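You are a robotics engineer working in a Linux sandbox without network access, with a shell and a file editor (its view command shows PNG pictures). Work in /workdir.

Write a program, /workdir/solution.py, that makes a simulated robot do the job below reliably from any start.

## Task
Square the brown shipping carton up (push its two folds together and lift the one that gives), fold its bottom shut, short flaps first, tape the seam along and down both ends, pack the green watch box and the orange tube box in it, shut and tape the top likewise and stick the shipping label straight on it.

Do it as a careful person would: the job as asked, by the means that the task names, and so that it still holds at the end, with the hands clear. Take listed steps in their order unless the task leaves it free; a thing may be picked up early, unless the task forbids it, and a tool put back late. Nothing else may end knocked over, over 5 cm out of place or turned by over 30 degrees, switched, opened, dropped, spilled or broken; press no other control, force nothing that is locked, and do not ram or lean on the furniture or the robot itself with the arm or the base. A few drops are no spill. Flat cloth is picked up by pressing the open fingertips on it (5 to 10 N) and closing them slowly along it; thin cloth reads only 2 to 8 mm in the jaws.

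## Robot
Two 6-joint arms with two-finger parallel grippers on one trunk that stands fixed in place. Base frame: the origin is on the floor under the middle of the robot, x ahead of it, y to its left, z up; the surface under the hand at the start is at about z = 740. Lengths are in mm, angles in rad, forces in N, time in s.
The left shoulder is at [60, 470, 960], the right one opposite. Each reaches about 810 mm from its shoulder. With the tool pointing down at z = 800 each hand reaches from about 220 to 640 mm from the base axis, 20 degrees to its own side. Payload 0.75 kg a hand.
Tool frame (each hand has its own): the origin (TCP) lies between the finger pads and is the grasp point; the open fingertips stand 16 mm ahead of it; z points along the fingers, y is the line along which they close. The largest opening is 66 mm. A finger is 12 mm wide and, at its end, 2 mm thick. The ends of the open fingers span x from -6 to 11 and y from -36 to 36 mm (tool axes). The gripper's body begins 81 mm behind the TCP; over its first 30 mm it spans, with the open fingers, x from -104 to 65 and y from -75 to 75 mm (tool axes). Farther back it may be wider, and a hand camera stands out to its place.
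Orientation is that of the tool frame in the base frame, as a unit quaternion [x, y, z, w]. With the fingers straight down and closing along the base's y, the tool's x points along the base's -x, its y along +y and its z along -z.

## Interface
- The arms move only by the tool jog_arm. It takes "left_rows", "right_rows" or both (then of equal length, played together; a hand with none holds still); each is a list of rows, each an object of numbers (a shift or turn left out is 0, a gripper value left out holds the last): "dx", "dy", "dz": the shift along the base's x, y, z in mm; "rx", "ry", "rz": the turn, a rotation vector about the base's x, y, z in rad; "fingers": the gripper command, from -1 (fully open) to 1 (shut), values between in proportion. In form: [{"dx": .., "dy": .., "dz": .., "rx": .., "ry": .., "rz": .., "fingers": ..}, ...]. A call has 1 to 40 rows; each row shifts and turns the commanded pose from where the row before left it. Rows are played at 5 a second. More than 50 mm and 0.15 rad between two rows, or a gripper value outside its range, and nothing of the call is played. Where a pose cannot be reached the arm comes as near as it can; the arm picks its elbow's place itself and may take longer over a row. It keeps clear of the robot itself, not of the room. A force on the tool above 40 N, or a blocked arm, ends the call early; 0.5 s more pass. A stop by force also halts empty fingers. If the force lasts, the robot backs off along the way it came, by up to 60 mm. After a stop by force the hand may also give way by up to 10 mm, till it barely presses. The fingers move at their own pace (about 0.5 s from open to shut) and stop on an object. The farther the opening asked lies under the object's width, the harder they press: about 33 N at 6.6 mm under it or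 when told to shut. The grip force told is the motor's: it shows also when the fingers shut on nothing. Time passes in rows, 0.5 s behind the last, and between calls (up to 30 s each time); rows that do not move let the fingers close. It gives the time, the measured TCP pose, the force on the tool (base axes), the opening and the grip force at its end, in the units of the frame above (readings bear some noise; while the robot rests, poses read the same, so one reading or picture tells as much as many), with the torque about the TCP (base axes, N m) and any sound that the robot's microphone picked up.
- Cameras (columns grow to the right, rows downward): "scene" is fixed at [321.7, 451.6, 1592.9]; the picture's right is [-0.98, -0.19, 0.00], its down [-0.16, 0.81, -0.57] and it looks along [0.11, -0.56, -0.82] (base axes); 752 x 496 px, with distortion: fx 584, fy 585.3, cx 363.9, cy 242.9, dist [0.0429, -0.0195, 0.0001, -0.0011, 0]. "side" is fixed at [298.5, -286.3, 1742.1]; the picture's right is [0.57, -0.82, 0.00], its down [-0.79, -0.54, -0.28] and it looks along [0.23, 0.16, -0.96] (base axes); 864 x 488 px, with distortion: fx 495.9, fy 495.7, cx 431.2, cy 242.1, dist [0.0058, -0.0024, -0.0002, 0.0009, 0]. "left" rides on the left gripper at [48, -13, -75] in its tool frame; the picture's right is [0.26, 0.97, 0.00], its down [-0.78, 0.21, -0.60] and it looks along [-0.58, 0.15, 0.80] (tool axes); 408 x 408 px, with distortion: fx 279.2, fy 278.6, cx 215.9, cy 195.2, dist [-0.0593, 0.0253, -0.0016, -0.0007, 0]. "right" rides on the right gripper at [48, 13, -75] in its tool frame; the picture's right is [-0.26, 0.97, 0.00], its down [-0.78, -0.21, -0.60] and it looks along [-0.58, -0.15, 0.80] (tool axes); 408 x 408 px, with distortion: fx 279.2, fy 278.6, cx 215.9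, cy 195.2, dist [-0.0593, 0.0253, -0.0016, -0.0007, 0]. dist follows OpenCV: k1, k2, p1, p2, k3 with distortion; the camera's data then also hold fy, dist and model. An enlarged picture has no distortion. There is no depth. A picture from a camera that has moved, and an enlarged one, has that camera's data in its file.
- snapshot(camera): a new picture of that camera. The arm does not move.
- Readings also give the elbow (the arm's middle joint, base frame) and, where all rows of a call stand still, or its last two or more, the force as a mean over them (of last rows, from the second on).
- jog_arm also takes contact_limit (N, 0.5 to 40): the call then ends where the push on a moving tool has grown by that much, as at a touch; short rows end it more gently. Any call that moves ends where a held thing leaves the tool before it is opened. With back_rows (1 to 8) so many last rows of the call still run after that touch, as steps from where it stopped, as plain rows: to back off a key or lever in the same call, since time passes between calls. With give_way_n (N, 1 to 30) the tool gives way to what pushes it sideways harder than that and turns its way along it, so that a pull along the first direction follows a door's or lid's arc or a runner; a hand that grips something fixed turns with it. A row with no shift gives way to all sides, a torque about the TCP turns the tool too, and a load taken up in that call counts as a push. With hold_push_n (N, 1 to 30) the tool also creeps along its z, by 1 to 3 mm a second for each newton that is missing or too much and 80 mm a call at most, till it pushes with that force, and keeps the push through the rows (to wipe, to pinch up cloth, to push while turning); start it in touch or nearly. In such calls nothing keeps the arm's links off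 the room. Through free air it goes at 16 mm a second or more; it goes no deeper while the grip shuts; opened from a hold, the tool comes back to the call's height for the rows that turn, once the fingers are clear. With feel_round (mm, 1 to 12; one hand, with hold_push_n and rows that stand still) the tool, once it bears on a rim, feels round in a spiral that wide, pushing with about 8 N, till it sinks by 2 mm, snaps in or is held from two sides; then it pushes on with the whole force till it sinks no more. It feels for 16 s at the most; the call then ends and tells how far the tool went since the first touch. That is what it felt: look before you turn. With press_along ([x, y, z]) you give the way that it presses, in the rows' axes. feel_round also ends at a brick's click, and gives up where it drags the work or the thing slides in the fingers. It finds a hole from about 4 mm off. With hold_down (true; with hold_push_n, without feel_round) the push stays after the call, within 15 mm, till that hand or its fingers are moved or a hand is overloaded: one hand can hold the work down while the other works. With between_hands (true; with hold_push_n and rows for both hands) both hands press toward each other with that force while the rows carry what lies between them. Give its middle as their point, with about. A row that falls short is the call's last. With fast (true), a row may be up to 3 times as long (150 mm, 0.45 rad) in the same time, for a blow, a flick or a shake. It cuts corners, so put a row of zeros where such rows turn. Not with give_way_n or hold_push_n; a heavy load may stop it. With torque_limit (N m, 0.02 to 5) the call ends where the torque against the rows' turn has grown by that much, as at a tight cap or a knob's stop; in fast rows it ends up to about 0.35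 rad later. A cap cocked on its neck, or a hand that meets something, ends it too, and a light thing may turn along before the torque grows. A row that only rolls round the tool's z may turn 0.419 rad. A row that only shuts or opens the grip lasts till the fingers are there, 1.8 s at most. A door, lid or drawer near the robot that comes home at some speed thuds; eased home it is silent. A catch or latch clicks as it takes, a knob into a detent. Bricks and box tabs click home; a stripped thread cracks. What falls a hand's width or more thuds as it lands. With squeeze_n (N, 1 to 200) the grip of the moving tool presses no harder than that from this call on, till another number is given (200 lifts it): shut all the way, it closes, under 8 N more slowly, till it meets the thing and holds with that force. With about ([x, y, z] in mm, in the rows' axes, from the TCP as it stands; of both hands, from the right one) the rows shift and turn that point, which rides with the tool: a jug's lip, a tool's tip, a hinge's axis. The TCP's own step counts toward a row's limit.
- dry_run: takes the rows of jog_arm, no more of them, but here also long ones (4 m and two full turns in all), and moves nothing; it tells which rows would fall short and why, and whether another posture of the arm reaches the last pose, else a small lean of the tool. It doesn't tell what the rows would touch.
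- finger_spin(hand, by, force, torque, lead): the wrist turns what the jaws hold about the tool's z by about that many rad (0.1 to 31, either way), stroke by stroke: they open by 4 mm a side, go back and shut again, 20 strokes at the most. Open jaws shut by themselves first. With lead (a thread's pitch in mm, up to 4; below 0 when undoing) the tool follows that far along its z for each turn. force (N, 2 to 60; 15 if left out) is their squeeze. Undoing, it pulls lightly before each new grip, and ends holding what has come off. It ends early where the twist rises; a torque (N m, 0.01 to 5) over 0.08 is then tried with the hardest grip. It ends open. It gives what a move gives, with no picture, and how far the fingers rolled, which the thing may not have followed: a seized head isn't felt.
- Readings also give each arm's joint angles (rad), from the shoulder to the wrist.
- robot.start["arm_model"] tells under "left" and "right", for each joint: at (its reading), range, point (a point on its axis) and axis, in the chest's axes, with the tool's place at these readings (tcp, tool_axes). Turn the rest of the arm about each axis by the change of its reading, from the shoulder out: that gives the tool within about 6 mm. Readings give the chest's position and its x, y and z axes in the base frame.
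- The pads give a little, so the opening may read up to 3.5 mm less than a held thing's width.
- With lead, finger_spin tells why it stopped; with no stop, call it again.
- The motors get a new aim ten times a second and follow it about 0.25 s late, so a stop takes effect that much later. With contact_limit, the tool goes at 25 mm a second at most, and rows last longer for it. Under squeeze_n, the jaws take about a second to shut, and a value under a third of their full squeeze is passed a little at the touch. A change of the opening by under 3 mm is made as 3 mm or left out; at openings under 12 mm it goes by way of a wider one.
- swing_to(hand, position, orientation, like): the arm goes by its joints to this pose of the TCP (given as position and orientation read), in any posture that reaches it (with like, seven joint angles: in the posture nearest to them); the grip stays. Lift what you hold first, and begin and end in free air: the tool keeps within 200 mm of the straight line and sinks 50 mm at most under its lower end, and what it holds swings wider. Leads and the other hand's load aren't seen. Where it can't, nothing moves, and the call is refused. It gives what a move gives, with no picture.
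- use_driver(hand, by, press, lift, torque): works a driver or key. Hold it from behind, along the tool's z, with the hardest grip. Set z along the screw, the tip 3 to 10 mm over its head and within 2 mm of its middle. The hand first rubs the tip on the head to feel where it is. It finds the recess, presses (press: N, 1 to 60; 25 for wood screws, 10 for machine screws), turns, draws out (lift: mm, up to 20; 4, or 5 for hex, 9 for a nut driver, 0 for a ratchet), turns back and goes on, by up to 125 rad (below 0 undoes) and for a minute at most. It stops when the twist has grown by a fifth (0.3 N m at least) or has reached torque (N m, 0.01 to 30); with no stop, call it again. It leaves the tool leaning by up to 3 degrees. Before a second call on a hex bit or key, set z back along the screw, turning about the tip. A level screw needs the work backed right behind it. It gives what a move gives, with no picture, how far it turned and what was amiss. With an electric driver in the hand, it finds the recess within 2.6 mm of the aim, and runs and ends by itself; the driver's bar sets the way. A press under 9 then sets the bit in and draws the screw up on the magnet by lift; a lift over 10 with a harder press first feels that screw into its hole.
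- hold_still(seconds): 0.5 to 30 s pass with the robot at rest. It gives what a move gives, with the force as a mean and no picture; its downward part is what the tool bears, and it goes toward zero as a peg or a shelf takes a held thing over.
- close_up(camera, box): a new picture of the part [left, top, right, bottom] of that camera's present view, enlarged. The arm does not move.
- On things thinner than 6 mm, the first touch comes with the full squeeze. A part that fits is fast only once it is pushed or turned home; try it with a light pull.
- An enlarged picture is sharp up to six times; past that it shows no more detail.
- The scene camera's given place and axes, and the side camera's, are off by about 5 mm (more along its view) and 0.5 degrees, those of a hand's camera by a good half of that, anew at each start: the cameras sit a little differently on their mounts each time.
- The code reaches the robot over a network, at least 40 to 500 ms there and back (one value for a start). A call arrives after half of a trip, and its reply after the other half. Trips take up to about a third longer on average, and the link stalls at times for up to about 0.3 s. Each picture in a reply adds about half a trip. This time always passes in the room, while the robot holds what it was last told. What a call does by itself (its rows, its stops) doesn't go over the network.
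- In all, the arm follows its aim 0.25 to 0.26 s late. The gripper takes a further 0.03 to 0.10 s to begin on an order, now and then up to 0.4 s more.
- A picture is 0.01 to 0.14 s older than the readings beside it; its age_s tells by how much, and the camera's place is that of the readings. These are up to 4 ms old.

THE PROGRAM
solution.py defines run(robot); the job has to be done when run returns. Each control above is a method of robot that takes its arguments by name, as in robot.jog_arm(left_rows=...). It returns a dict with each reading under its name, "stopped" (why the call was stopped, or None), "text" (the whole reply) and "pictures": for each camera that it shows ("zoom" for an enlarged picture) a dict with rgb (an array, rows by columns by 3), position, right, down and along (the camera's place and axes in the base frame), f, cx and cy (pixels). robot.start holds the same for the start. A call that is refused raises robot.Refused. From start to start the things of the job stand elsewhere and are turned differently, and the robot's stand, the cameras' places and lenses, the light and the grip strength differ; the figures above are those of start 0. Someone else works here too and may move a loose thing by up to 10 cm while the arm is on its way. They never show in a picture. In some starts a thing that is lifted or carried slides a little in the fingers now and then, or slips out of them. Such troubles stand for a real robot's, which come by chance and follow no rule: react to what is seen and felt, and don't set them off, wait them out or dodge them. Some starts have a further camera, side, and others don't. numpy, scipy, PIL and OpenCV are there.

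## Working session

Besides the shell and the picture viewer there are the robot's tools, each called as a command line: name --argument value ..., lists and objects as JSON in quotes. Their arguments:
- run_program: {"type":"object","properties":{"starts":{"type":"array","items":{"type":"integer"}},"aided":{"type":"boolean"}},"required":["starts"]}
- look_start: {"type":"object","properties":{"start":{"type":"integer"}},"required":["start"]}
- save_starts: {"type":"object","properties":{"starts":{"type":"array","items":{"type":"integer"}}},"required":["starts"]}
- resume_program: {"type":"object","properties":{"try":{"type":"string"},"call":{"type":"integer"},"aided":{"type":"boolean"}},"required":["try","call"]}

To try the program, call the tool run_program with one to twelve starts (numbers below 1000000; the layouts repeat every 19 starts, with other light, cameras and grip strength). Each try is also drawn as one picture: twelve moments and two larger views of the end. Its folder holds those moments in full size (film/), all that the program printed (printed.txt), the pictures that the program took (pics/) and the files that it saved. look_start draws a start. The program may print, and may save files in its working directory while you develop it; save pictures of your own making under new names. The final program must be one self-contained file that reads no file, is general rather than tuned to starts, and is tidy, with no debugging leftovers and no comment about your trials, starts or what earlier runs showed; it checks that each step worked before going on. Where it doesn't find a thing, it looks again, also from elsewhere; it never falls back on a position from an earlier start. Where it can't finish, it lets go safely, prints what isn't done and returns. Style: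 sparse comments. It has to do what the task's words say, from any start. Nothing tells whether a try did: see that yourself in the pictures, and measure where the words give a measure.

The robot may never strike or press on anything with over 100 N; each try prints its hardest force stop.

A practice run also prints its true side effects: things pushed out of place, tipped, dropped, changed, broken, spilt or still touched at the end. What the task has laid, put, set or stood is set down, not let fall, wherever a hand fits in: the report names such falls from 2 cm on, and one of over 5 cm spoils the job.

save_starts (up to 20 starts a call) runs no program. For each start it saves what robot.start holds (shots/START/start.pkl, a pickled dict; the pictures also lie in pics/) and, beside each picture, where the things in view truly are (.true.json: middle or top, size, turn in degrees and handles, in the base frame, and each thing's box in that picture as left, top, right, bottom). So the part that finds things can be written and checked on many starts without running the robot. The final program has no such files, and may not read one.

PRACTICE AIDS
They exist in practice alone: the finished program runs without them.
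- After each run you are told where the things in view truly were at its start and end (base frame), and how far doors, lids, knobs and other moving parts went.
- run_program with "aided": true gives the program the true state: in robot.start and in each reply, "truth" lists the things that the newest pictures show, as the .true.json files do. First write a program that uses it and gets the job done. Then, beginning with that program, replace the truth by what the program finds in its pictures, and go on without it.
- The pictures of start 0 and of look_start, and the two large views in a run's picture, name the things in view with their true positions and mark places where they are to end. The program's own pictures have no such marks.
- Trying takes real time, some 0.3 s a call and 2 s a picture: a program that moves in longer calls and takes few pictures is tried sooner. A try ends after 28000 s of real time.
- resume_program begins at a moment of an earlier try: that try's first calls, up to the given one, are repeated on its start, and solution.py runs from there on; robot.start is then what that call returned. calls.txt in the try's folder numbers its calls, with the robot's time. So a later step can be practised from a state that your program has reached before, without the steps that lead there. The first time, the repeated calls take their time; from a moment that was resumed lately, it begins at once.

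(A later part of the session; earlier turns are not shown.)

```bash
cd /workdir && cat src/20_body.py src/25_things.py src/30_flat.py src/50_hands.py
```

```text
def corners(x, y, z):
    return np.array([(a, b, c) for a in x for b in y for c in z], float)


def solids(*shapes):
    """Convex solids, each as its eight corners and its three axes."""
    return np.array([np.vstack([points, np.eye(3)]) for points in shapes]).reshape(-1, 11, 3)


def placed(parts, p, R):
    parts = parts @ R.T
    parts[:, :8] += p
    return parts


def block(centre, R, size):
    return placed(solids(corners(*np.outer(size, (-0.5, 0.5)))), centre, R)


def gaps(A, B, far=60.0):
    """The distance, or a little less, from each solid of A to the nearest of B; below 0 they overlap."""
    low_a, high_a, low_b, high_b = A[:, None, :8].min(2), A[:, None, :8].max(2), B[:, :8].min(1), B[:, :8].max(1)
    rough = np.minimum(far, np.linalg.norm(np.maximum(0, np.maximum(low_a - high_b, low_b - high_a)), axis=-1))
    i, j = np.nonzero(rough < far)
    if len(i):
        a, b = A[i], B[j]
        across = np.cross(a[:, 8:, None], b[:, None, 8:]).reshape(-1, 9, 3) + 1e-7
        axes = np.concatenate([a[:, 8:], b[:, 8:], across / np.linalg.norm(across, axis=-1, keepdims=True)], 1)
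        pa, pb = axes @ a[:, :8].transpose(0, 2, 1), axes @ b[:, :8].transpose(0, 2, 1)
        apart = np.maximum(pa.min(2) - pb.max(2), pb.min(2) - pa.max(2)).max(1)
        rough[i, j] = np.where(rough[i, j] > 0, np.maximum(apart, rough[i, j]), apart)
    return np.minimum(far, rough.min(1, initial=far))


FINGER_CUTS = [corners((-w, w), (0, t), (z,)) for z, w, t in ((16, 6, 2), (-8, 14, 17), (-32, 22, 32), (-81, 32, 38))]
FINGER = [np.vstack(pair) for pair in zip(FINGER_CUTS, FINGER_CUTS[1:])]
FINGERS = 2 * len(FINGER)


@functools.lru_cache(None)
def hand_solids(name, opening):
    """The fingers and the gripper's body in the tool frame."""
    side = 1 if name == 'left' else -1
    return solids(*[(piece + opening / 2 * Y) * (1, s, 1) for piece in FINGER for s in (1, -1)],
                  corners((-33, 33), (-75, 75), (-128, -81)), corners((33, 65), (-13 * side - 16, -13 * side + 16), (-111, -79)),
                  corners((-118, -33), (-30, 30), (-145, -85)), corners((-35, 35), (-40, 40), (-228, -128)))


def arm_solids(arm, q=None, opening=None):
    """The hand, what it holds, the forearm and the upper arm."""
    q = arm.q if q is None else q
    elbow, wrist = arm.chain(q + arm.err[:6])[2:]
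    side = rot_z(q[0] * arm.sign[0])[:, 1]
    hand = np.concatenate([hand_solids(arm.name, round(arm.opening if opening is None else opening)), arm.held])
    links = [block((a + b) / 2, frame(b - a, side), (w, w, norm(b - a) + 50)) for a, b, w in ((elbow, wrist, 80), (arm.shoulder, elbow, 120))]
    return np.concatenate([placed(hand, *arm.place(q))] + links)


TRUNK = solids(corners((-300, 160), (-700, 700), (0, 845)),
               *[corners((-45, 165), (y - 105, y + 105), (0, 1000)) for y in (-470, 470)])


def clearance(arm, qs, things, opening=None, skip=0):
    """For each posture, the arm's distance from the things and its hand's from the trunk; skip leaves out the foremost solids."""
    parts = np.array([arm_solids(arm, q, gap) for q, gap in zip(qs, np.broadcast_to(opening, len(qs)))])
    return np.minimum(gaps(parts[:, skip:].reshape(-1, 11, 3), things).reshape(len(qs), -1).min(1),
                      gaps(parts[:, :-2].reshape(-1, 11, 3), TRUNK).reshape(len(qs), -1).min(1) - 10)


def find_way(arm, q0, q1, things, opening=None, allowed=lambda q: True, margin=28):
    """Postures that lead from q0 to q1 clear of the things, or None."""
    weight = vec(500, 450, 350, 130, 200, 90)
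    ends = np.minimum(margin, clearance(arm, [q0, q1], things, opening)) - 3

    def free(a, b):
        qs = a + np.linspace(0, 1, int(norm((b - a) * weight) / 22) + 3)[1:-1, None] * (b - a)
        need = np.minimum(*[end + 0.15 * np.linalg.norm((qs - q) * weight, axis=1) for end, q in zip(ends, (q0, q1))])
        return all(map(allowed, qs)) and (clearance(arm, qs, things, opening) >= np.minimum(margin, need)).all()

    if free(q0, q1):
        return [q1]
    nodes, rng = [], np.random.default_rng(0)
    low, high = arm.LOW + vec(0.1, 0.1, 0.5, 0.1, 2.15 if min(q0[4], q1[4]) > 0 else 0.1, 0.1), arm.HIGH - 0.1
    for q in (q0, q1):
        p, R = arm.place(q)
        home = unit((arm.shoulder - p) * (1, 1, 0))
        for d in (60 * Z, 140 * Z, 240 * Z, -70 * R[:, 2], 90 * (Z - R[:, 2]), 90 * (Z + home), 190 * (Z + home), 120 * home):
            node, room = arm.solve(p + d, R, q)
            nodes += [node] * int(room > 0.02)
    for spread in (0.15, 0.35, 0.7):
        mix = rng.uniform(0, 1, (40, 1))
        nodes += list(np.clip(q0 + mix * (q1 - q0) + rng.normal(0, spread, (40, 6)) - (0, spread, 0, 0, 0, 0), low, high))
        nodes = [q for q, gap in zip(nodes, clearance(arm, nodes, things, opening)) if gap > min(margin, ends.min() + 10) and allowed(q)]
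        points = np.array([q0, q1] + nodes)
        cost = np.linalg.norm((points[:, None] - points) * weight, axis=2) + 60
        cost[0, 1] = cost[1, 0] = 0
        known = set()
        for _ in range(150):
            before = dijkstra(cost, indices=1, return_predecessors=True)[1]
            if before[0] < 0:
                break
            way = [0]
            while way[-1] != 1:
                way.append(before[way[-1]])
            for i, j in zip(way, way[1:]):
                if (i, j) not in known and not free(points[i], points[j]):
                    cost[i, j] = cost[j, i] = 0
                    break
                known.add((i, j))
            else:
                return list(points[way[1:]])
    return None


def paint(cam, parts, margin=0):
    """The pixels that these solids cover."""
    mask = np.zeros(cam.rgb.shape[:2], np.uint8)
    for P in parts[:, :8]:
        depth = (P - cam.pos) @ cam.R[:, 2] - 12
        if depth.max() > 0:
            A, B, a, b = P[depth > 0], P[depth <= 0], depth[depth > 0], depth[depth <= 0]
            t = (a[:, None] / (a[:, None] - b))[..., None]
            P = np.vstack([A, (A[:, None] + t * (B - A[:, None])).reshape(-1, 3)])
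            c = (P - cam.pos) @ cam.R
            uv = c[:, :2] / c[:, 2:] * np.diag(cam.K)[:2] + cam.K[:2, 2]
            cv2.fillConvexPoly(mask, cv2.convexHull(np.round(uv).astype(np.int32)), 1)
    return cv2.dilate(mask, np.ones((2 * margin + 1,) * 2)) > 0


LONG, SHORT, HEIGHT, FLAP, CARD = 210.0, 150.0, 106.0, 76.0, 3.5
SPAN = LONG + SHORT
FAR, LEFT, NEAR, RIGHT = range(4)


class Carton:
    """The opened carton. Its frame lies in the middle of the upper rim, x along the seam. Flap angles: 0 straight, 90 shut."""

    def __init__(self, p, R, skew=0.0, upper=(0, 0, 0, 0), lower=(0, 0, 0, 0)):
        self.p, self.R, self.skew = np.array(p, float), R, skew
        self.upper, self.lower = np.array(upper, float), np.array(lower, float)

    def but(self, **changes):
        return Carton(**{**self.__dict__, **changes})

    def at(self, *P):
        return self.p + self.R @ vec(*P)

    def heading(self, degrees):
        return self.R @ rot_z(rad(degrees))[:, 0]

    def hinge(self, side):
        """The middle of a wall's upper crease, its direction, the wall's outward normal and half its length."""
        across = self.heading(90 - self.skew)
        arms = [self.R[:, 0] * LONG / 2, across * SHORT / 2, -self.R[:, 0] * LONG / 2, -across * SHORT / 2]
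        along = unit(arms[(side + 1) % 4])
        return self.p + arms[side] - self.R[:, 2] * 4 * (side % 2 == 0), along, np.cross(along, self.R[:, 2]), norm(arms[(side + 1) % 4])

    def on_flap(self, side, angle, r, aside=0.0, off=CARD):
        """The point r from the crease and off from the inner face, and the flap's outward normal."""
        p, along, out, _ = self.hinge(side)
        c, s = math.cos(rad(angle)), math.sin(rad(angle))
        normal = c * out + s * self.R[:, 2]
        return p + r * (c * self.R[:, 2] - s * out) + aside * along + off * normal, normal

    def panels(self):
        """Solids for the four walls, the upper flaps and the lower flaps."""
        walls, flaps, up = [], [[], []], self.R[:, 2]
        for side in range(4):
            p, along, out, half = self.hinge(side)
            tall = HEIGHT - 8 * (side % 2 == 0)
            walls.append(block(p + (CARD * out - tall * up) / 2, frame(up, out), (2 * half, CARD, tall)))
            for end, angle, crease, way in ((0, self.upper[side], p, up), (1, self.lower[side], p - tall * up, -up)):
                c, s = math.cos(rad(angle)), math.sin(rad(angle))
                d, normal = c * way - s * out, c * out + s * way
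                flaps[end].append(block(crease + (FLAP * d + CARD * normal) / 2, frame(d, normal), (2 * half - 7, CARD, FLAP)))
        return np.concatenate(walls + flaps[0] + flaps[1])


# The tape gun in its own frame: lying on its side, x from the handle to the roller, z up.
ROLLER, ROLLER_RADIUS = vec(141.5, -50.5, 0), 12.0
GUN = solids(corners((-153, -27), (-30, -6), (-18, 18)), corners((-20, 90), (-47, 63), (-29, 29)), corners((90, 153), (-62, -20), (-29, 27)))


def warmth(cam, blur=0.7):
    rgb = cam.rgb.astype(np.float32)
    return cv2.GaussianBlur(rgb[..., 0] - rgb[..., 2], (0, 0), blur)


def sample(image, uv, order=1):
    return map_coordinates(image, [uv[..., 1], uv[..., 0]], order=order)


def flat_outline():
    """Points on the flat carton's edges and their inward normals. x runs from the low fold to the raised one."""
    edges = [((0, -49), (0, 49), (1, 0)), ((SPAN, -53), (SPAN, 53), (-1, 0))]
    for s in (1, -1):
        edges += [((3, 129 * s), (147, 129 * s), (0, -s)), ((153, 129 * s), (357, 129 * s), (0, -s)),
                  ((3, 56 * s), (3, 125 * s), (1, 0)), ((357, 56 * s), (357, 129 * s), (-1, 0)),
                  ((147, 56 * s), (147, 125 * s), (-1, 0)), ((153, 56 * s), (153, 125 * s), (1, 0))]
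    rows = []
    for a, b, n in edges:
        for x, y in np.linspace(a, b, int(math.dist(a, b) / 7) + 2)[1:-1]:
            rows.append([x, y, CARD if x < SHORT and abs(y) > 128 else min(12.2, 7 + x * 5.2 / SHORT), *n, 0])
    return np.array(rows)[:, :3], np.array(rows)[:, 3:]


def on_table(pose, P):
    return vec(pose[0], pose[1], TABLE) + P @ rot_z(pose[2]).T


def find_steps(cam, image, free, P, inward, along, reach, least=12):
    """Where the picture steps up across each model edge point: pixels, normals, and which were found."""
    u = cam.project(P)
    t = cam.project(P + along) - u
    t /= np.linalg.norm(t, axis=1, keepdims=True) + 1e-9
    n = np.c_[-t[:, 1], t[:, 0]]
    n *= np.sign(((cam.project(P + inward) - u) * n).sum(1))[:, None]
    s = np.arange(-reach - 1, reach + 1.1, 0.5)
    line = u[:, None] + s[:, None] * n[:, None]
    f = sum(sample(image, line + k * t[:, None]) for k in (-1, 0, 1)) / 3
    ok = sample(free, line, 0) > 0
    g = (f[:, 4:] - f[:, :-4]) * (ok[:, 4:] & ok[:, :-4])
    i, r = np.clip(g.argmax(1), 1, g.shape[1] - 2), np.arange(len(u))
    a, b, c = g[r, i - 1], g[r, i], g[r, i + 1]
    d = s[2:-2][i] + 0.5 * np.clip(0.5 * (a - c) / np.minimum(a - 2 * b + c, -1e-6), -1, 1)
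    return u + d[:, None] * n, n, (b > least) & (a > 0) & (c > 0) & ok[:, len(s) // 2]


def free_view(rig, cam, margin=5):
    own = [arm for arm in rig.arms.values() if norm(arm.pose[0] - cam.pos) < 120]
    free = ~paint(cam, np.concatenate([arm_solids(arm)[:FINGERS if arm in own else None] for arm in rig.arms.values()]), margin)
    free[:2] = free[-2:] = free[:, :2] = free[:, -2:] = False
    return free.astype(np.uint8)


def match_flat(cam, free, pose, wide):
    """Fits the flat carton's outline in one picture, up to wide pixels from where it is expected."""
    E, N = flat_outline()
    P, N = on_table(pose, E), N @ rot_z(pose[2]).T
    image, soft = warmth(cam), warmth(cam, 1.5)
    u, inner, outer = cam.project(P), cam.project(P + 3 * N), cam.project(P - 3 * N)
    middle = cam.K[:2, 2]
    shifts = corners(*[np.arange(-wide, wide + 1, 3)] * 2, (0,))[:, None, :2]
    best = -1, None
    for a in np.radians(np.arange(-8, 9, 2)) * min(1, wide / 30):
        def turned(uv):
            return (uv - middle) @ rot_z(a)[:2, :2].T + middle + shifts
        A, B = turned(inner), turned(outer)
        score = (np.clip(sample(soft, A, 0) - sample(soft, B, 0), -10, 30) * sample(free, A, 0) * sample(free, B, 0)).sum(1)
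        if score.max() > best[0]:
            best = score.max(), turned(u)[score.argmax()]

    def moved(x):
        return cam.at(cam.pos + x[:3], rot(x[3:] / 300) @ cam.R)

    if best[1] is None or cam.inside(u).sum() < 30:
        return None
    seen = cam.inside(u)
    x = least_squares(lambda x: np.r_[(moved(x).project(P[seen]) - best[1][seen]).ravel(), 2 * x[:3]], np.zeros(6)).x
    for reach in (8, 6, 4, 3, 2):
        q, n, good = find_steps(moved(x), image, free, P, N, np.cross(N, Z), reach)
        if good.sum() < 40:
            return None
        x = least_squares(lambda x: np.r_[((moved(x).project(P[good]) - q[good]) * n[good]).sum(1), 0.02 * x],
                          x, loss='cauchy', f_scale=0.6).x
    good &= abs(((moved(x).project(P) - q) * n).sum(1)) < 1.2
    if good.sum() < max(40, 0.55 * (sample(free, moved(x).project(P), 0) > 0).sum()):
        return None
    return E[good], q[good], n[good]


def hand_clear(arm, q, floor=TABLE + 125, far=650):
    p, R = arm.place(q)
    P = p + hand_solids(arm.name, 66)[:, :8].reshape(-1, 3) @ R.T
    return P[:, 2].min() > floor and P[:, 0].min() > 175 and (P[:, 0] - 0.5 * (P[:, 2] - floor)).max() < far


def way_clear(arm, q0, q1, **limits):
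    return all(hand_clear(arm, q0 + (q1 - q0) * t, **limits) for t in np.linspace(0, 1, 14)[1:])


ERR_SPREAD = np.r_[[rad(3.5)] * 6, [5.0] * 3, [rad(0.4)] * 2, [2.0] * 3, [rad(0.3)] * 3]


def choose_views(arm, target, count, rng):
    """Postures whose camera looks at target and which together tell most about the arm's errors."""
    views = []
    for _ in range(4000):
        along = rot_z(rng.uniform(-math.pi, math.pi)) @ rot_y(rng.uniform(0, 0.85)) @ -Z
        C = frame(along, rng.normal(size=3))
        R = C @ arm.mount[1].T
        p = target - rng.uniform(290, 380) * (along - 0.12 * C[:, 1]) - R @ arm.mount[0]
        q, room = arm.solve(p, R, vec(0.8, 0.3, 1.2, 0, 1.2, 0))
        if room > 0.02 and q[4] > 0.4 and abs(q[3]) < 1.5 and hand_clear(arm, q, TABLE + 145, 630):
            p0, R0 = arm.camera(q)
            moves = [arm.camera(q, arm.err + 0.01 * d) for d in np.diag(ERR_SPREAD)]
            J = np.array([np.r_[p1 - p0, 300 * unrot(R1 @ R0.T)] for p1, R1 in moves]).T / 0.01
            views.append((q, J.T @ J))
            if len(views) > 120:
                break
    chosen, known = [], np.eye(17)
    while views and len(chosen) < count:
        q, gain = views.pop(int(np.argmax([np.linalg.slogdet(known + g)[1] for _, g in views])))
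        chosen.append(q)
        known = known + gain
    return chosen


def adjust(rig, pose, sights, pull=0.0):
    """Fits the arms' and cameras' errors and the carton's pose to all edge points; gives the misfit of each picture."""
    names = list(rig.fixed)
    spread = np.r_[ERR_SPREAD, ERR_SPREAD, np.tile([4, 4, 4, rad(0.4), rad(0.4), rad(0.4)], len(names)), 100, 100, 1]
    if pull:
        spread[-3:] = pull, pull, pull / 100

    def misfits(x):
        x, out = x * spread, []
        for name, cam, (E, q, n) in sights:
            if name in HANDS:
                k = 17 * HANDS.index(name)
                cam = cam.at(*rig.arms[name].camera(cam.q, x[k:k + 17]))
            else:
                k = 34 + 6 * names.index(name)
                cam = rig.corrected(name, cam, x[k:k + 6])
            out.append(((cam.project(on_table(pose + x[-3:], E)) - q) * n).sum(1))
        return out

    x = np.r_[rig.left.err, rig.right.err, np.ravel([rig.fixed_err[n] for n in names]), 0, 0, 0] / spread
    for loss in ('linear', 'soft_l1'):
        x = least_squares(lambda x: np.r_[np.concatenate(misfits(x)), x * 1.0], x, loss=loss, f_scale=1.0, max_nfev=12).x
    out, x = misfits(x), x * spread
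    rig.left.err, rig.right.err = x[:17], x[17:34]
    rig.fixed_err = dict(zip(names, x[34:-3].reshape(-1, 6)))
    return pose + x[-3:], [float(np.sqrt(np.mean(e ** 2))) for e in out]


TIP = vec(0, 0, 16)
WEDGE = 33  # degrees between a finger's pad and its back


class Hands:
    """Moves that keep clear of the known things."""

    def __init__(self, robot):
        self.rig = Rig(robot)
        self.left, self.right = self.rig.left, self.rig.right
        self.things = {}
        self.carton = None

    def around(self, arm, without=(), extra=()):
        parts = [solids()] + [s for name, s in self.things.items() if name not in without] + list(extra)
        if self.carton and 'carton' not in without:
            parts.append(self.carton.panels())
        if 'arm' not in without:
            parts.append(arm_solids(self.left if arm is self.right else self.right))
        return np.concatenate(parts)

    def rate(self, arm, way, things, opening=None, skip=0, enough=20, at_end=solids()):
        """How much room a way leaves, in mm or the like, and the posture to begin it in."""
        q, room = arm.posture(way)
        if room < 0:
            return -100 + room, q
        qs = [q]
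        for pose in way[1:]:
            qs.append(arm.solve(*pose, qs[-1])[0])
        return min(enough, 150 * room, clearance(arm, qs, things, opening, skip).min(), clearance(arm, qs[-1:], at_end, np.ravel(opening)[-1])[0]), q

    def choose(self, arm, way_for, options, things, least=2, **how):
        """The earliest option whose way leaves ample room, else the roomiest: the option, its way and its posture."""
        best = None
        for i, option in enumerate(options):
            way = way_for(*option)
            room, q = self.rate(arm, way, things(*option) if callable(things) else things, **how)
            score = room - 0.1 * i - 5 * (q[4] < 0) - 0.3 * abs(q - arm.goal_q).sum()
            if best is None or score > best[4]:
                best = room, option, way, q, score
            if best[4] >= how.get('enough', 20) - 1 - 0.1 * i:
                break
        self.chosen(arm, way_for, best)
        if best[0] < least:
            raise Trouble('the %s hand has no room' % arm.name)
        return best[1:4]

    def chosen(self, arm, way_for, best):
        pass

    def travel(self, arm, q, grip=None, without=(), allowed=lambda q: True):
        opening = arm.opening if grip is None else max(arm.opening, 33 * (1 - grip))
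        way = find_way(arm, arm.goal_q, q, self.around(arm, without), opening, allowed)
        if way is None:
            raise Trouble('no free way for the %s hand' % arm.name)
        why = self.rig.sweep({arm: way}, None if grip is None else {arm: grip})
        if why or abs(arm.q - q).max() > 0.2:
            raise Trouble('the %s hand was held up (%s)' % (arm.name, why))

    def hold(self, arm, parts):
        p, R = arm.pose
        arm.held = placed(parts, -R.T @ p, R.T)

    def leave(self, arm, *shifts, grip=None, step=15):
        """Takes the load off and draws the hand away, nearer to its shoulder where it would be out of reach."""
        p, R = arm.goal
        way, home = [], unit((arm.shoulder - p) * (1, 1, 0))
        for d in shifts:
            way.append(next(((p + d + k * home, R) for k in range(0, 60, 4) if arm.solve(p + d + k * home, R)[1] > 0.005), (p, R)))
        self.rig.move({arm: way}, None if grip is None else {arm: grip}, {arm: 0 * Z}, step=step)

    def park(self, arm, grip=None):
        side = 1 if arm is self.left else -1
        self.travel(arm, arm.solve(vec(300, 400 * side, 1080), fork(X, 90), vec(0, 0, 1.5, 0, 1.5, 0))[0], grip)
```

```bash
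cd /workdir && cat src/60_square.py src/65_shut.py src/70_tape.py
```

```text
PINCH_AT, PINCH_DEPTH = 205.0, 40.0


class Squaring(Hands):
    def raise_flap(self):
        """The left hand holds the flat carton down while the right levers the upper long flap up."""
        rig, left, right, pose = self.rig, self.left, self.right, self.flat
        ex, ey = rot_z(pose[2])[:, :2].T
        left.tip, right.tip = vec(6, 0, 16), vec(0, -33, 16)

        def W(*P):
            return on_table(pose, vec(*P))

        def hold(pitch, turn):
            return [with_point(left.tip, W(85, -20, z), fork(rot_z(turn) @ ex, pitch)) for z in (60, 10)]

        def lever(pitch):
            return [with_point(right.tip, W(228, y, z), chisel(ey, pitch)) for y, z in ((-138, 60), (-138, 4.5), (-50, 75))]

        _, held, q = self.choose(left, hold, [(p, t) for t in (0.2, 0.4, 0) for p in (46, 52)], self.around(left, ('flat', 'arm')), opening=66, skip=FINGERS)
        self.travel(left, q, OPEN)
        _, way, q = self.choose(right, lever, [(48,), (52,)], self.around(right, ('flat', 'table')), opening=66, skip=FINGERS)
        self.travel(right, q, OPEN)
        R = way[0][1]
        rig.move({left: [(held[1][0] + 10 * Z, None)], right: [way[1]]})
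        rig.settle(left, right)
        rig.move({left: [held[1]], right: [with_point(right.tip, W(228, -137, 4.5), R)]}, loads={left: -22 * Z})
        rig.move({right: [with_point(right.tip, W(228, -123, 4.5), R)]}, step=5)
        for a in (6, 14, 24, 36, 48, 60, 72, 84, 90):
            c, s = math.cos(rad(a)), math.sin(rad(a))
            edge, n = W(228, -53 - FLAP * c, 8.7 + FLAP * s), ey * s + Z * c
            push = min(9, max(right.more(n) @ n, min(1, a / 22) * 6)) * n
            steady = left.more([X, Y], 10) - (push - right.load) * (0.5, 0.5, 0)
            rig.move({right: [with_point(right.tip, edge + R[:, 2] * (8 + a / 12), R)], left: [(None, None)]}, loads={right: push, left: steady}, step=6)
        rig.move({right: [with_point(right.tip, W(228, y, z), R) for y, z in ((-90, 58), (-130, 75))], left: [(None, None)]},
                 loads={right: 0 * Z, left: -15 * Z}, step=12)
        rig.move({left: [(left.pose[0] + 4 * Z, None), held[0], (held[0][0] + 70 * Z - 70 * ex, None)]}, loads={left: 0 * Z})

    def pinch_flap(self):
        rig, right = self.rig, self.right
        pose, angle = self.see_raised_flap()
        self.spring = angle
        right.tip = np.zeros(3)
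        c, s = math.cos(rad(angle)), math.sin(rad(angle))
        before, at = (on_table(pose, vec(PINCH_AT, -53 - r * c, 10.5 + r * s)) for r in (101, PINCH_DEPTH))

        def carry(flip):
            R = chisel(rot_z(pose[2])[:, 1], max(42, angle), flip)
            return [(before, R), (at, R), (at + 70 * Z, R)] + self.righting(flip)

        (self.flip,), _, q = self.choose(right, carry, [(1,), (-1,)], self.around(right, ('flat', 'table', 'arm')), -5, opening=40, skip=FINGERS)
        self.travel(right, q, -0.2)
        rig.settle(right)
        rig.go(right, at, step=10)
        rig.go(right, grip=SHUT, rest=4)
        if right.opening < 1:
            raise Trouble('the flap was missed')

    def standing(self):
        x, y, yaw = self.place
        return Carton(vec(x, y, TABLE + FLAP + HEIGHT), rot_z(yaw), 0, (0, 0, 0, -self.spring))

    def righting(self, flip):
        """The hand's poses from holding the carton aloft, its walls hanging, to holding it upright over its place."""
        self.flip = flip
        p0, p1 = vec(370, -110, 1050), self.pinch_pose(self.standing(), self.spring)[0] * (1, 1, 0) + 1050 * Z
        return [(p0 + t * (p1 - p0) + math.sin(math.pi * t) * vec(-35, -35, 35), rot_z(t * (self.place[2] - math.pi / 2)) @ rot_y(t * rad(168 - 2 * self.spring)) @ chisel(X, self.spring, flip))
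                for t in np.linspace(0, 1, 6)]

    def pinched(self, pose, angle, skew):
        """The carton as it hangs from its right long flap, bent outward by angle."""
        model = Carton(np.zeros(3), np.eye(3), skew, (0, 0, 0, -angle))
        p, R = self.pinch_pose(model, angle)
        turn = pose[1] @ R.T
        return model.but(p=pose[0] - turn @ p, R=turn)

    def pinch_pose(self, carton, angle):
        P, normal = carton.on_flap(RIGHT, -angle, PINCH_DEPTH, SHORT + LONG / 2 - PINCH_AT, CARD / 2)
        return P, frame(carton.on_flap(RIGHT, -angle, 0, 0, 0)[0] - carton.on_flap(RIGHT, -angle, 1, 0, 0)[0], self.flip * normal)

    def open_walls(self):
        """The carton hangs from its flap; the left hand pushes the short wall round and past square."""
        rig, left, right = self.rig, self.left, self.right
        self.things.pop('flat', None)
        aloft = self.righting(self.flip)[0]
        rig.move({right: [(right.goal[0] + 70 * Z, None), aloft]}, step=20)
        rig.settle(right)
        hanging = self.pinched(right.pose, self.spring - 14, 0)
        ex, ey, ez = hanging.R.T
        fold = hanging.at(LONG / 2, -SHORT / 2, -14)
        self.carton = self.pinched(right.pose, self.spring - 14, 60)
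        left.tip = TIP
        bend = 152

        def at(angle, off=0.0, turn=0.0, flip=1):
            c, s = math.cos(rad(angle)), math.sin(rad(angle))
            normal = s * ex - c * ey
            return with_point(TIP, fold + 105 * (c * ex + s * ey) + (7 + off) * normal, fork(rot_z(turn) @ -Y, 58 - 0.44 * angle, flip)), normal

        def push(turn, flip):
            return [at(20, 50, turn, flip)[0]] + [at(a, 0, turn, flip)[0] for a in (20, 55, 90, bend)]

        option, _, q = self.choose(left, push, [(t, f) for f in (1, -1) for t in (0, 0.25, -0.2)], self.around(left, ('carton',)), opening=0)
        self.travel(left, q, SHUT)
        angles = np.linspace(20, bend, 10)
        rig.move({left: [at(a, 0, *option)[0] for a in angles]}, loads={left: [-at(a)[1] * (0.5 + a / 55) for a in angles]}, step=12, rest=2)
        self.note('bent')
        rig.move({left: [at(a, 0, *option)[0] for a in (130, 110, 90)] + [at(85, 50, *option)[0]]}, loads={left: 0 * Z}, step=15)
        self.note('released')
        self.carton = self.pinched(right.pose, self.spring - 14, 0)
        self.park(left)

    def stand_up(self):
        rig, right = self.rig, self.right
        self.carton, standing = None, self.standing()
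        p, R = self.pinch_pose(standing, self.spring + 12)
        rig.move({right: self.righting(self.flip)[1:]}, turn=0.12)
        rig.settle(right)
        self.note('upright')
        rig.move({right: [(p + 45 * Z, R)]})
        rig.move({right: [(p + 15 * Z, R), self.pinch_pose(standing, self.spring)]}, loads={right: [0 * Z, -5 * Z]}, step=8, turn=0.05, rest=2)
        self.note('down')
        rig.move({right: [(right.pose[0], None)]}, loads={right: 0 * Z}, rest=1)
        rig.go(right, grip=-0.2, rest=3)
        rig.shift(right, -75 * right.goal[1][:, 2], step=20)
        self.carton = standing

    def shift_carton(self, place):
        """Takes the standing carton by its right long flap and slides it to place."""
        rig, right, box = self.rig, self.right, self.carton
        right.tip = np.zeros(3)
        goal = box.but(p=vec(*place[:2], box.p[2]), R=rot_z(place[2]))

        def slide(x, flip):
            def pose(carton, r):
                P, normal = carton.on_flap(RIGHT, box.upper[RIGHT], r, x, CARD / 2)
                return P, frame(carton.on_flap(RIGHT, box.upper[RIGHT], r - 1, x, CARD / 2)[0] - P, flip * normal)
            return [pose(box, 108), pose(box, 48), pose(goal, 48), pose(goal, 108)]

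        _, way, q = self.choose(right, slide, [(x, f) for x in (0, -30, 30) for f in (1, -1)], self.around(right, ('carton',)), opening=40)
        self.travel(right, q, -0.2)
        rig.move({right: way[1:2]}, step=15)
        rig.go(right, grip=SHUT, rest=4)
        rig.move({right: [(way[2][0] + 2 * Z, way[2][1])]}, step=10, turn=0.07)
        rig.settle(right, within=2)
        rig.go(right, grip=-0.2, rest=3)
        rig.move({right: way[3:]}, step=20)
        self.carton = goal


class Shutting(Hands):
    def crease(self, bend, sides):
        """Bends flaps in or out; sides: arm -> side. The back of a finger bears on the flap's edge, so the push is nearly upright."""
        rig, box = self.rig, self.carton
        sense, slope, beyond, ways = np.sign(bend), 15, 24, {}
        angles = np.r_[np.linspace(0, sense * min(abs(bend), 90 - slope), 7), np.linspace(90, bend, 4) if bend > 90 else []]
        for arm, side in sides.items():
            _, along, out, _ = box.hinge(side)

            def fold(lean, flip, aside):
                way, R0 = [], rot(rad(lean) * pointing(sense * out, slope - 90)) @ chisel(sense * out, WEDGE + slope, flip)
                R1 = rot(rad(0.7 * lean) * out) @ chisel(out, 90, flip)
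                ahead = R0 @ vec(0, flip * math.sin(rad(WEDGE)), math.cos(rad(WEDGE))) * beyond
                for a in sense * np.maximum(sense * angles, sense * box.upper[side]):
                    past = max(0, a - 90 + slope)
                    edge = box.on_flap(side, a, FLAP, aside, CARD * (sense > 0))[0]
                    way.append(with_point(vec(0, -2 * flip, 16), edge + rot(-rad(past) * along) @ ahead, rot(past / 50 * unrot(R1 @ R0.T)) @ R0))
                return [(way[0][0] + 20 * Z, R0)] + way

            sign = -1 if side == NEAR else 1
            options = [(sign * l, f, sign * y) for l in (0, 15, 30, -15) for y in (0, -12, 12, -24) for f in (1, -1)]
            others = np.delete(box.panels(), [side, 4 + side], 0)
            _, ways[arm], q = self.choose(arm, fold, options, self.around(arm, ('carton',), [others]), -4, opening=0)
            arm.tip = TIP
            self.travel(arm, q, SHUT)
        rig.settle(*sides)
        rig.move({arm: way[1:2] for arm, way in ways.items()}, step=7)
        for i, a in enumerate(angles):
            rig.move({arm: [way[1 + i]] for arm, way in ways.items()}, loads=dict.fromkeys(sides, -np.interp(abs(a), (22, 50), (22, 4)) * Z), step=5, rest=2 * (i == 0))
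            self.note('fold %d' % a)
        rig.move({arm: way[-2:-5:-1] for arm, way in ways.items()}, loads=dict.fromkeys(sides, 0 * Z), step=12)
        for arm, side in sides.items():
            self.leave(arm, 30 * Z, 70 * Z)
            box.upper[side] = 0.55 * (bend - 11 * sense)
        self.note('creased')

    def nip(self, side):
        """Squeezes a folded short flap against its wall."""
        rig, right, box = self.rig, self.right, self.carton
        hinge, along, out, _ = box.hinge(side)

        def straddle(lean, flip, aside):
            R = rot(rad(lean) * out) @ frame(-Z, flip * out)
            return [with_point(TIP, hinge + aside * along + x * out + z * Z, R) for x, z in ((-22, 55), (-24, -34), (-3, -34))]

        sign = 1 if side == FAR else -1
        options = [(sign * l, f, sign * y) for l in (18, 26, 10, 0) for y in (0, -12, 12) for f in (1, -1)]
        others = np.delete(box.panels(), [side, 4 + side], 0)
        option, way, q = self.choose(right, straddle, options, self.around(right, ('carton',), [others]), -4, opening=[60, 60, 14])
        self.travel(right, q, 1 - 60 / 33)
        rig.settle(right)
        rig.move({right: way[1:2]}, loads={right: -3 * Z}, step=10)
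        self.note('astride')
        for t in (0.33, 0.66, 1):
            rig.move({right: [(way[1][0] + t * (way[2][0] - way[1][0]), None)]}, {right: 1 - (60 - 48 * t) / 33}, step=4, squeeze_n=14, rest=2)
            self.note('nip %.1f' % t)
        rig.move({right: way[1:2]}, {right: 1 - 60 / 33}, {right: 0 * Z}, step=8, squeeze_n=200)
        rig.move({right: way[:1]}, step=15)
        box.upper[side] = 92
        self.note('nipped')

    def fold_long_flaps(self):
        """The hands push the long flaps against each other, so that the carton stays put."""
        rig, left, right, box = self.rig, self.left, self.right, self.carton
        sides, r = {left: LEFT, right: RIGHT}, 54
        start = box.upper[[LEFT, RIGHT]]
        even = max(45, start.max())
        bends = np.linspace(0, even - start.min(), 9)
        angles = np.vstack([np.minimum(start + bends[:, None], even), np.linspace((even, even), (90, 90), 5)[1:]]).T
        ways, loads = {}, {}
        for (arm, side), turning in zip(sides.items(), angles):
            sign = 1 if arm is left else -1

            def push(heading, flip):
                return [with_point(TIP, box.on_flap(side, a, r, 8 if arm is left else 22, CARD + off)[0],
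                                   chisel(box.heading(-sign * (90 - heading)), np.clip(a + 48, 8, 35 if arm is left else 42), flip))
                        for a, off in [(turning[0], 22)] + [(a, 1) for a in turning]]

            option, ways[arm], q = self.choose(arm, push, [(h, f) for h in ((12, 25) if arm is left else (0, -12, 12)) for f in (1, -1)],
                                               self.around(arm, ('carton', 'arm')), opening=0)
            loads[arm] = [-box.on_flap(side, a, 0)[1] * min(260, 20 + 7 * (a - turning[0])) / r for a in turning]
            arm.tip = TIP
            self.travel(arm, q, SHUT)
            if arm is left:
                self.palm = option
        rig.settle(left, right)
        for i in range(len(angles[0])):
            rig.move({arm: [way[1 + i]] for arm, way in ways.items()}, loads={arm: f[i] for arm, f in loads.items()}, step=8)
            self.note('fold %d %d' % tuple(angles[:, i]))
        rig.move({left: [(None, None)], right: [(None, None)]}, loads={left: -6 * Z, right: -10 * Z}, rest=2)
        box.upper[[LEFT, RIGHT]] = 90
        self.note('folded')
        self.see_carton()
        if self.carton.upper.min() < 75:
            raise Trouble('the flaps are not shut')

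    def hold_seam(self):
        """The back of the left finger slides across the seam and holds both flaps."""
        rig, left, right, box = self.rig, self.left, self.right, self.carton
        heading, flip = self.palm

        def palm(y, pitch, up):
            return with_point(TIP, box.at(-8, y, CARD + 2 + up), chisel(box.heading(heading - 90), pitch, flip))

        rig.move({left: [palm(15, 31, 4), palm(-22, 31, 4), palm(-22, 35, 0)]}, loads={left: [-5 * Z, -5 * Z, -14 * Z]}, step=6, rest=2)
        self.note('palm')
        self.leave(right, 20 * Z, 60 * Z - 60 * box.R[:, 1])
        self.note('seam held')


GUN_GRIP, GUN_HOLD = vec(-52, -18, -8), fork(X, 54)  # the handle's end bears on the gripper, so the gun cannot swing


def gun_pose(roller, G):
    return roller + G @ (GUN_GRIP - ROLLER), G @ GUN_HOLD


class Taping(Hands):
    def rolling(self, x, z, a, tilt, off=0.0):
        """The hand's pose with the roller on the carton at x, z, where its surface faces a degrees up from ahead."""
        box = self.carton
        return gun_pose(box.at(x, 0, z) + (ROLLER_RADIUS + off) * self.facing(a), box.R @ rot_y(rad(tilt)) @ rot(X * math.pi / 2))

    def facing(self, a):
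        return self.carton.R @ vec(math.cos(rad(a)), 0, math.sin(rad(a)))

    def wrist_crossing(self):
        """Where on the seam, and at what tilt of the gun, the wrist can pass through straight without rolling."""
        tried = []
        for x in range(-100, 101, 5):
            for tilt in range(32, 66, 3):
                before, after = (self.right.solve(*self.rolling(x, CARD, 90, tilt + s * 8), vec(0.8, 0.3, 1.5, 1, s, 1.5))[0] for s in (1, -1))
                if before[4] > 0.1 and after[4] < -0.1:
                    tried.append((abs(before[3] - after[3]) + abs(before[4] + after[4]), x, tilt, after))
        if not tried:
            raise Trouble('the seam lies badly for the tape gun')
        return min(tried, key=lambda t: t[0])

    def take_gun(self):
        rig, right = self.rig, self.right
        centre, G = self.see_gun()
        way = [gun_pose(centre + G @ ROLLER + up * Z, G) for up in (130, 40, 0, 30, 200)]
        q, room = right.posture(way)
        self.travel(right, q, OPEN)
        rig.move({right: way[1:2]})
        rig.settle(right)
        rig.move({right: way[2:3]}, step=10)
        rig.settle(right)
        rig.go(right, grip=SHUT, rest=4)
        if not 17 < right.opening < 27:
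            raise Trouble('the tape gun was missed')
        right.held = placed(GUN, -GUN_HOLD.T @ GUN_GRIP, GUN_HOLD.T)
        right.weight = 4.0, GUN_HOLD.T @ (vec(10, 0, 0) - GUN_GRIP)
        right.tip = GUN_HOLD.T @ (ROLLER - GUN_GRIP)
        del self.things['gun']
        rig.move({right: way[3:4]}, step=10)
        rig.sweep({right: [right.solve(*way[4])[0]]})
        self.note('gun')

    def lay_tape(self):
        rig, left, right, box = self.rig, self.left, self.right, self.carton
        end, leg = LONG / 2 + CARD, 52
        cost, cross, tilt, beyond = self.wrist_crossing()
        print('cross', cost, cross, tilt, beyond)

        def load(a):
            return -self.facing(a) * (7 + 3 * math.sin(rad(a))) + 2 * self.facing(a + 90)

        def roll(*steps, **options):
            for s in steps:
                rig.move({right: [self.rolling(*s, -4)]}, loads={right: load(s[2])}, step=6, turn=0.05, **options)
                self.note('%d %d %d %d' % s)

        self.travel(right, right.solve(*self.rolling(end, -leg, 0, 80, 25), vec(0.8, 0.3, 1.5, 1, 1, 1.5))[0])
        rig.settle(right)
        rig.move({left: [(None, None)]}, loads={left: box.R @ vec(3, 0, -22)})
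        self.note('ready')
        roll((end, -leg, 0, 80), rest=3)
        roll((end, -25, 0, 80), (end, CARD, 0, 78))
        roll(*[(end, CARD, a, 78 - a / 15) for a in (30, 60, 90)])
        first = max(70, cross)
        roll((first, CARD, 90, np.interp(first, (cross, end), (tilt + 8, 72))))
        p = left.goal[0]
        rig.move({left: [(p, None), (p + 15 * Z, None), (p + box.R @ vec(20, 64, 15), None), (p + box.R @ vec(20, 64, 0), None), (None, None)]},
                 loads={left: [0 * Z, 0 * Z, 0 * Z, 0 * Z, box.R @ vec(0, 0, -18)]}, step=8, rest=2)
        self.note('aside')
        roll((cross, CARD, 90, tilt + 8))
        rig.swing(right, right.solve(*self.rolling(cross, CARD, 90, tilt - 8, -4), beyond)[0])
        self.note('after')
        roll(*[(x, CARD, 90, 28) for x in np.linspace(cross, -end, 5)[1:]])
        self.note('along')
        roll(*[(-end, CARD, a, 28) for a in (120, 150, 180)])
        self.note('round')
        roll((-end, -25, 180, 28), (-end, -leg, 180, 28))
        self.note('near leg')
        self.leave(right, -25 * box.R[:, 0], -30 * box.R[:, 0] + 100 * Z)
        self.note('taped')
```

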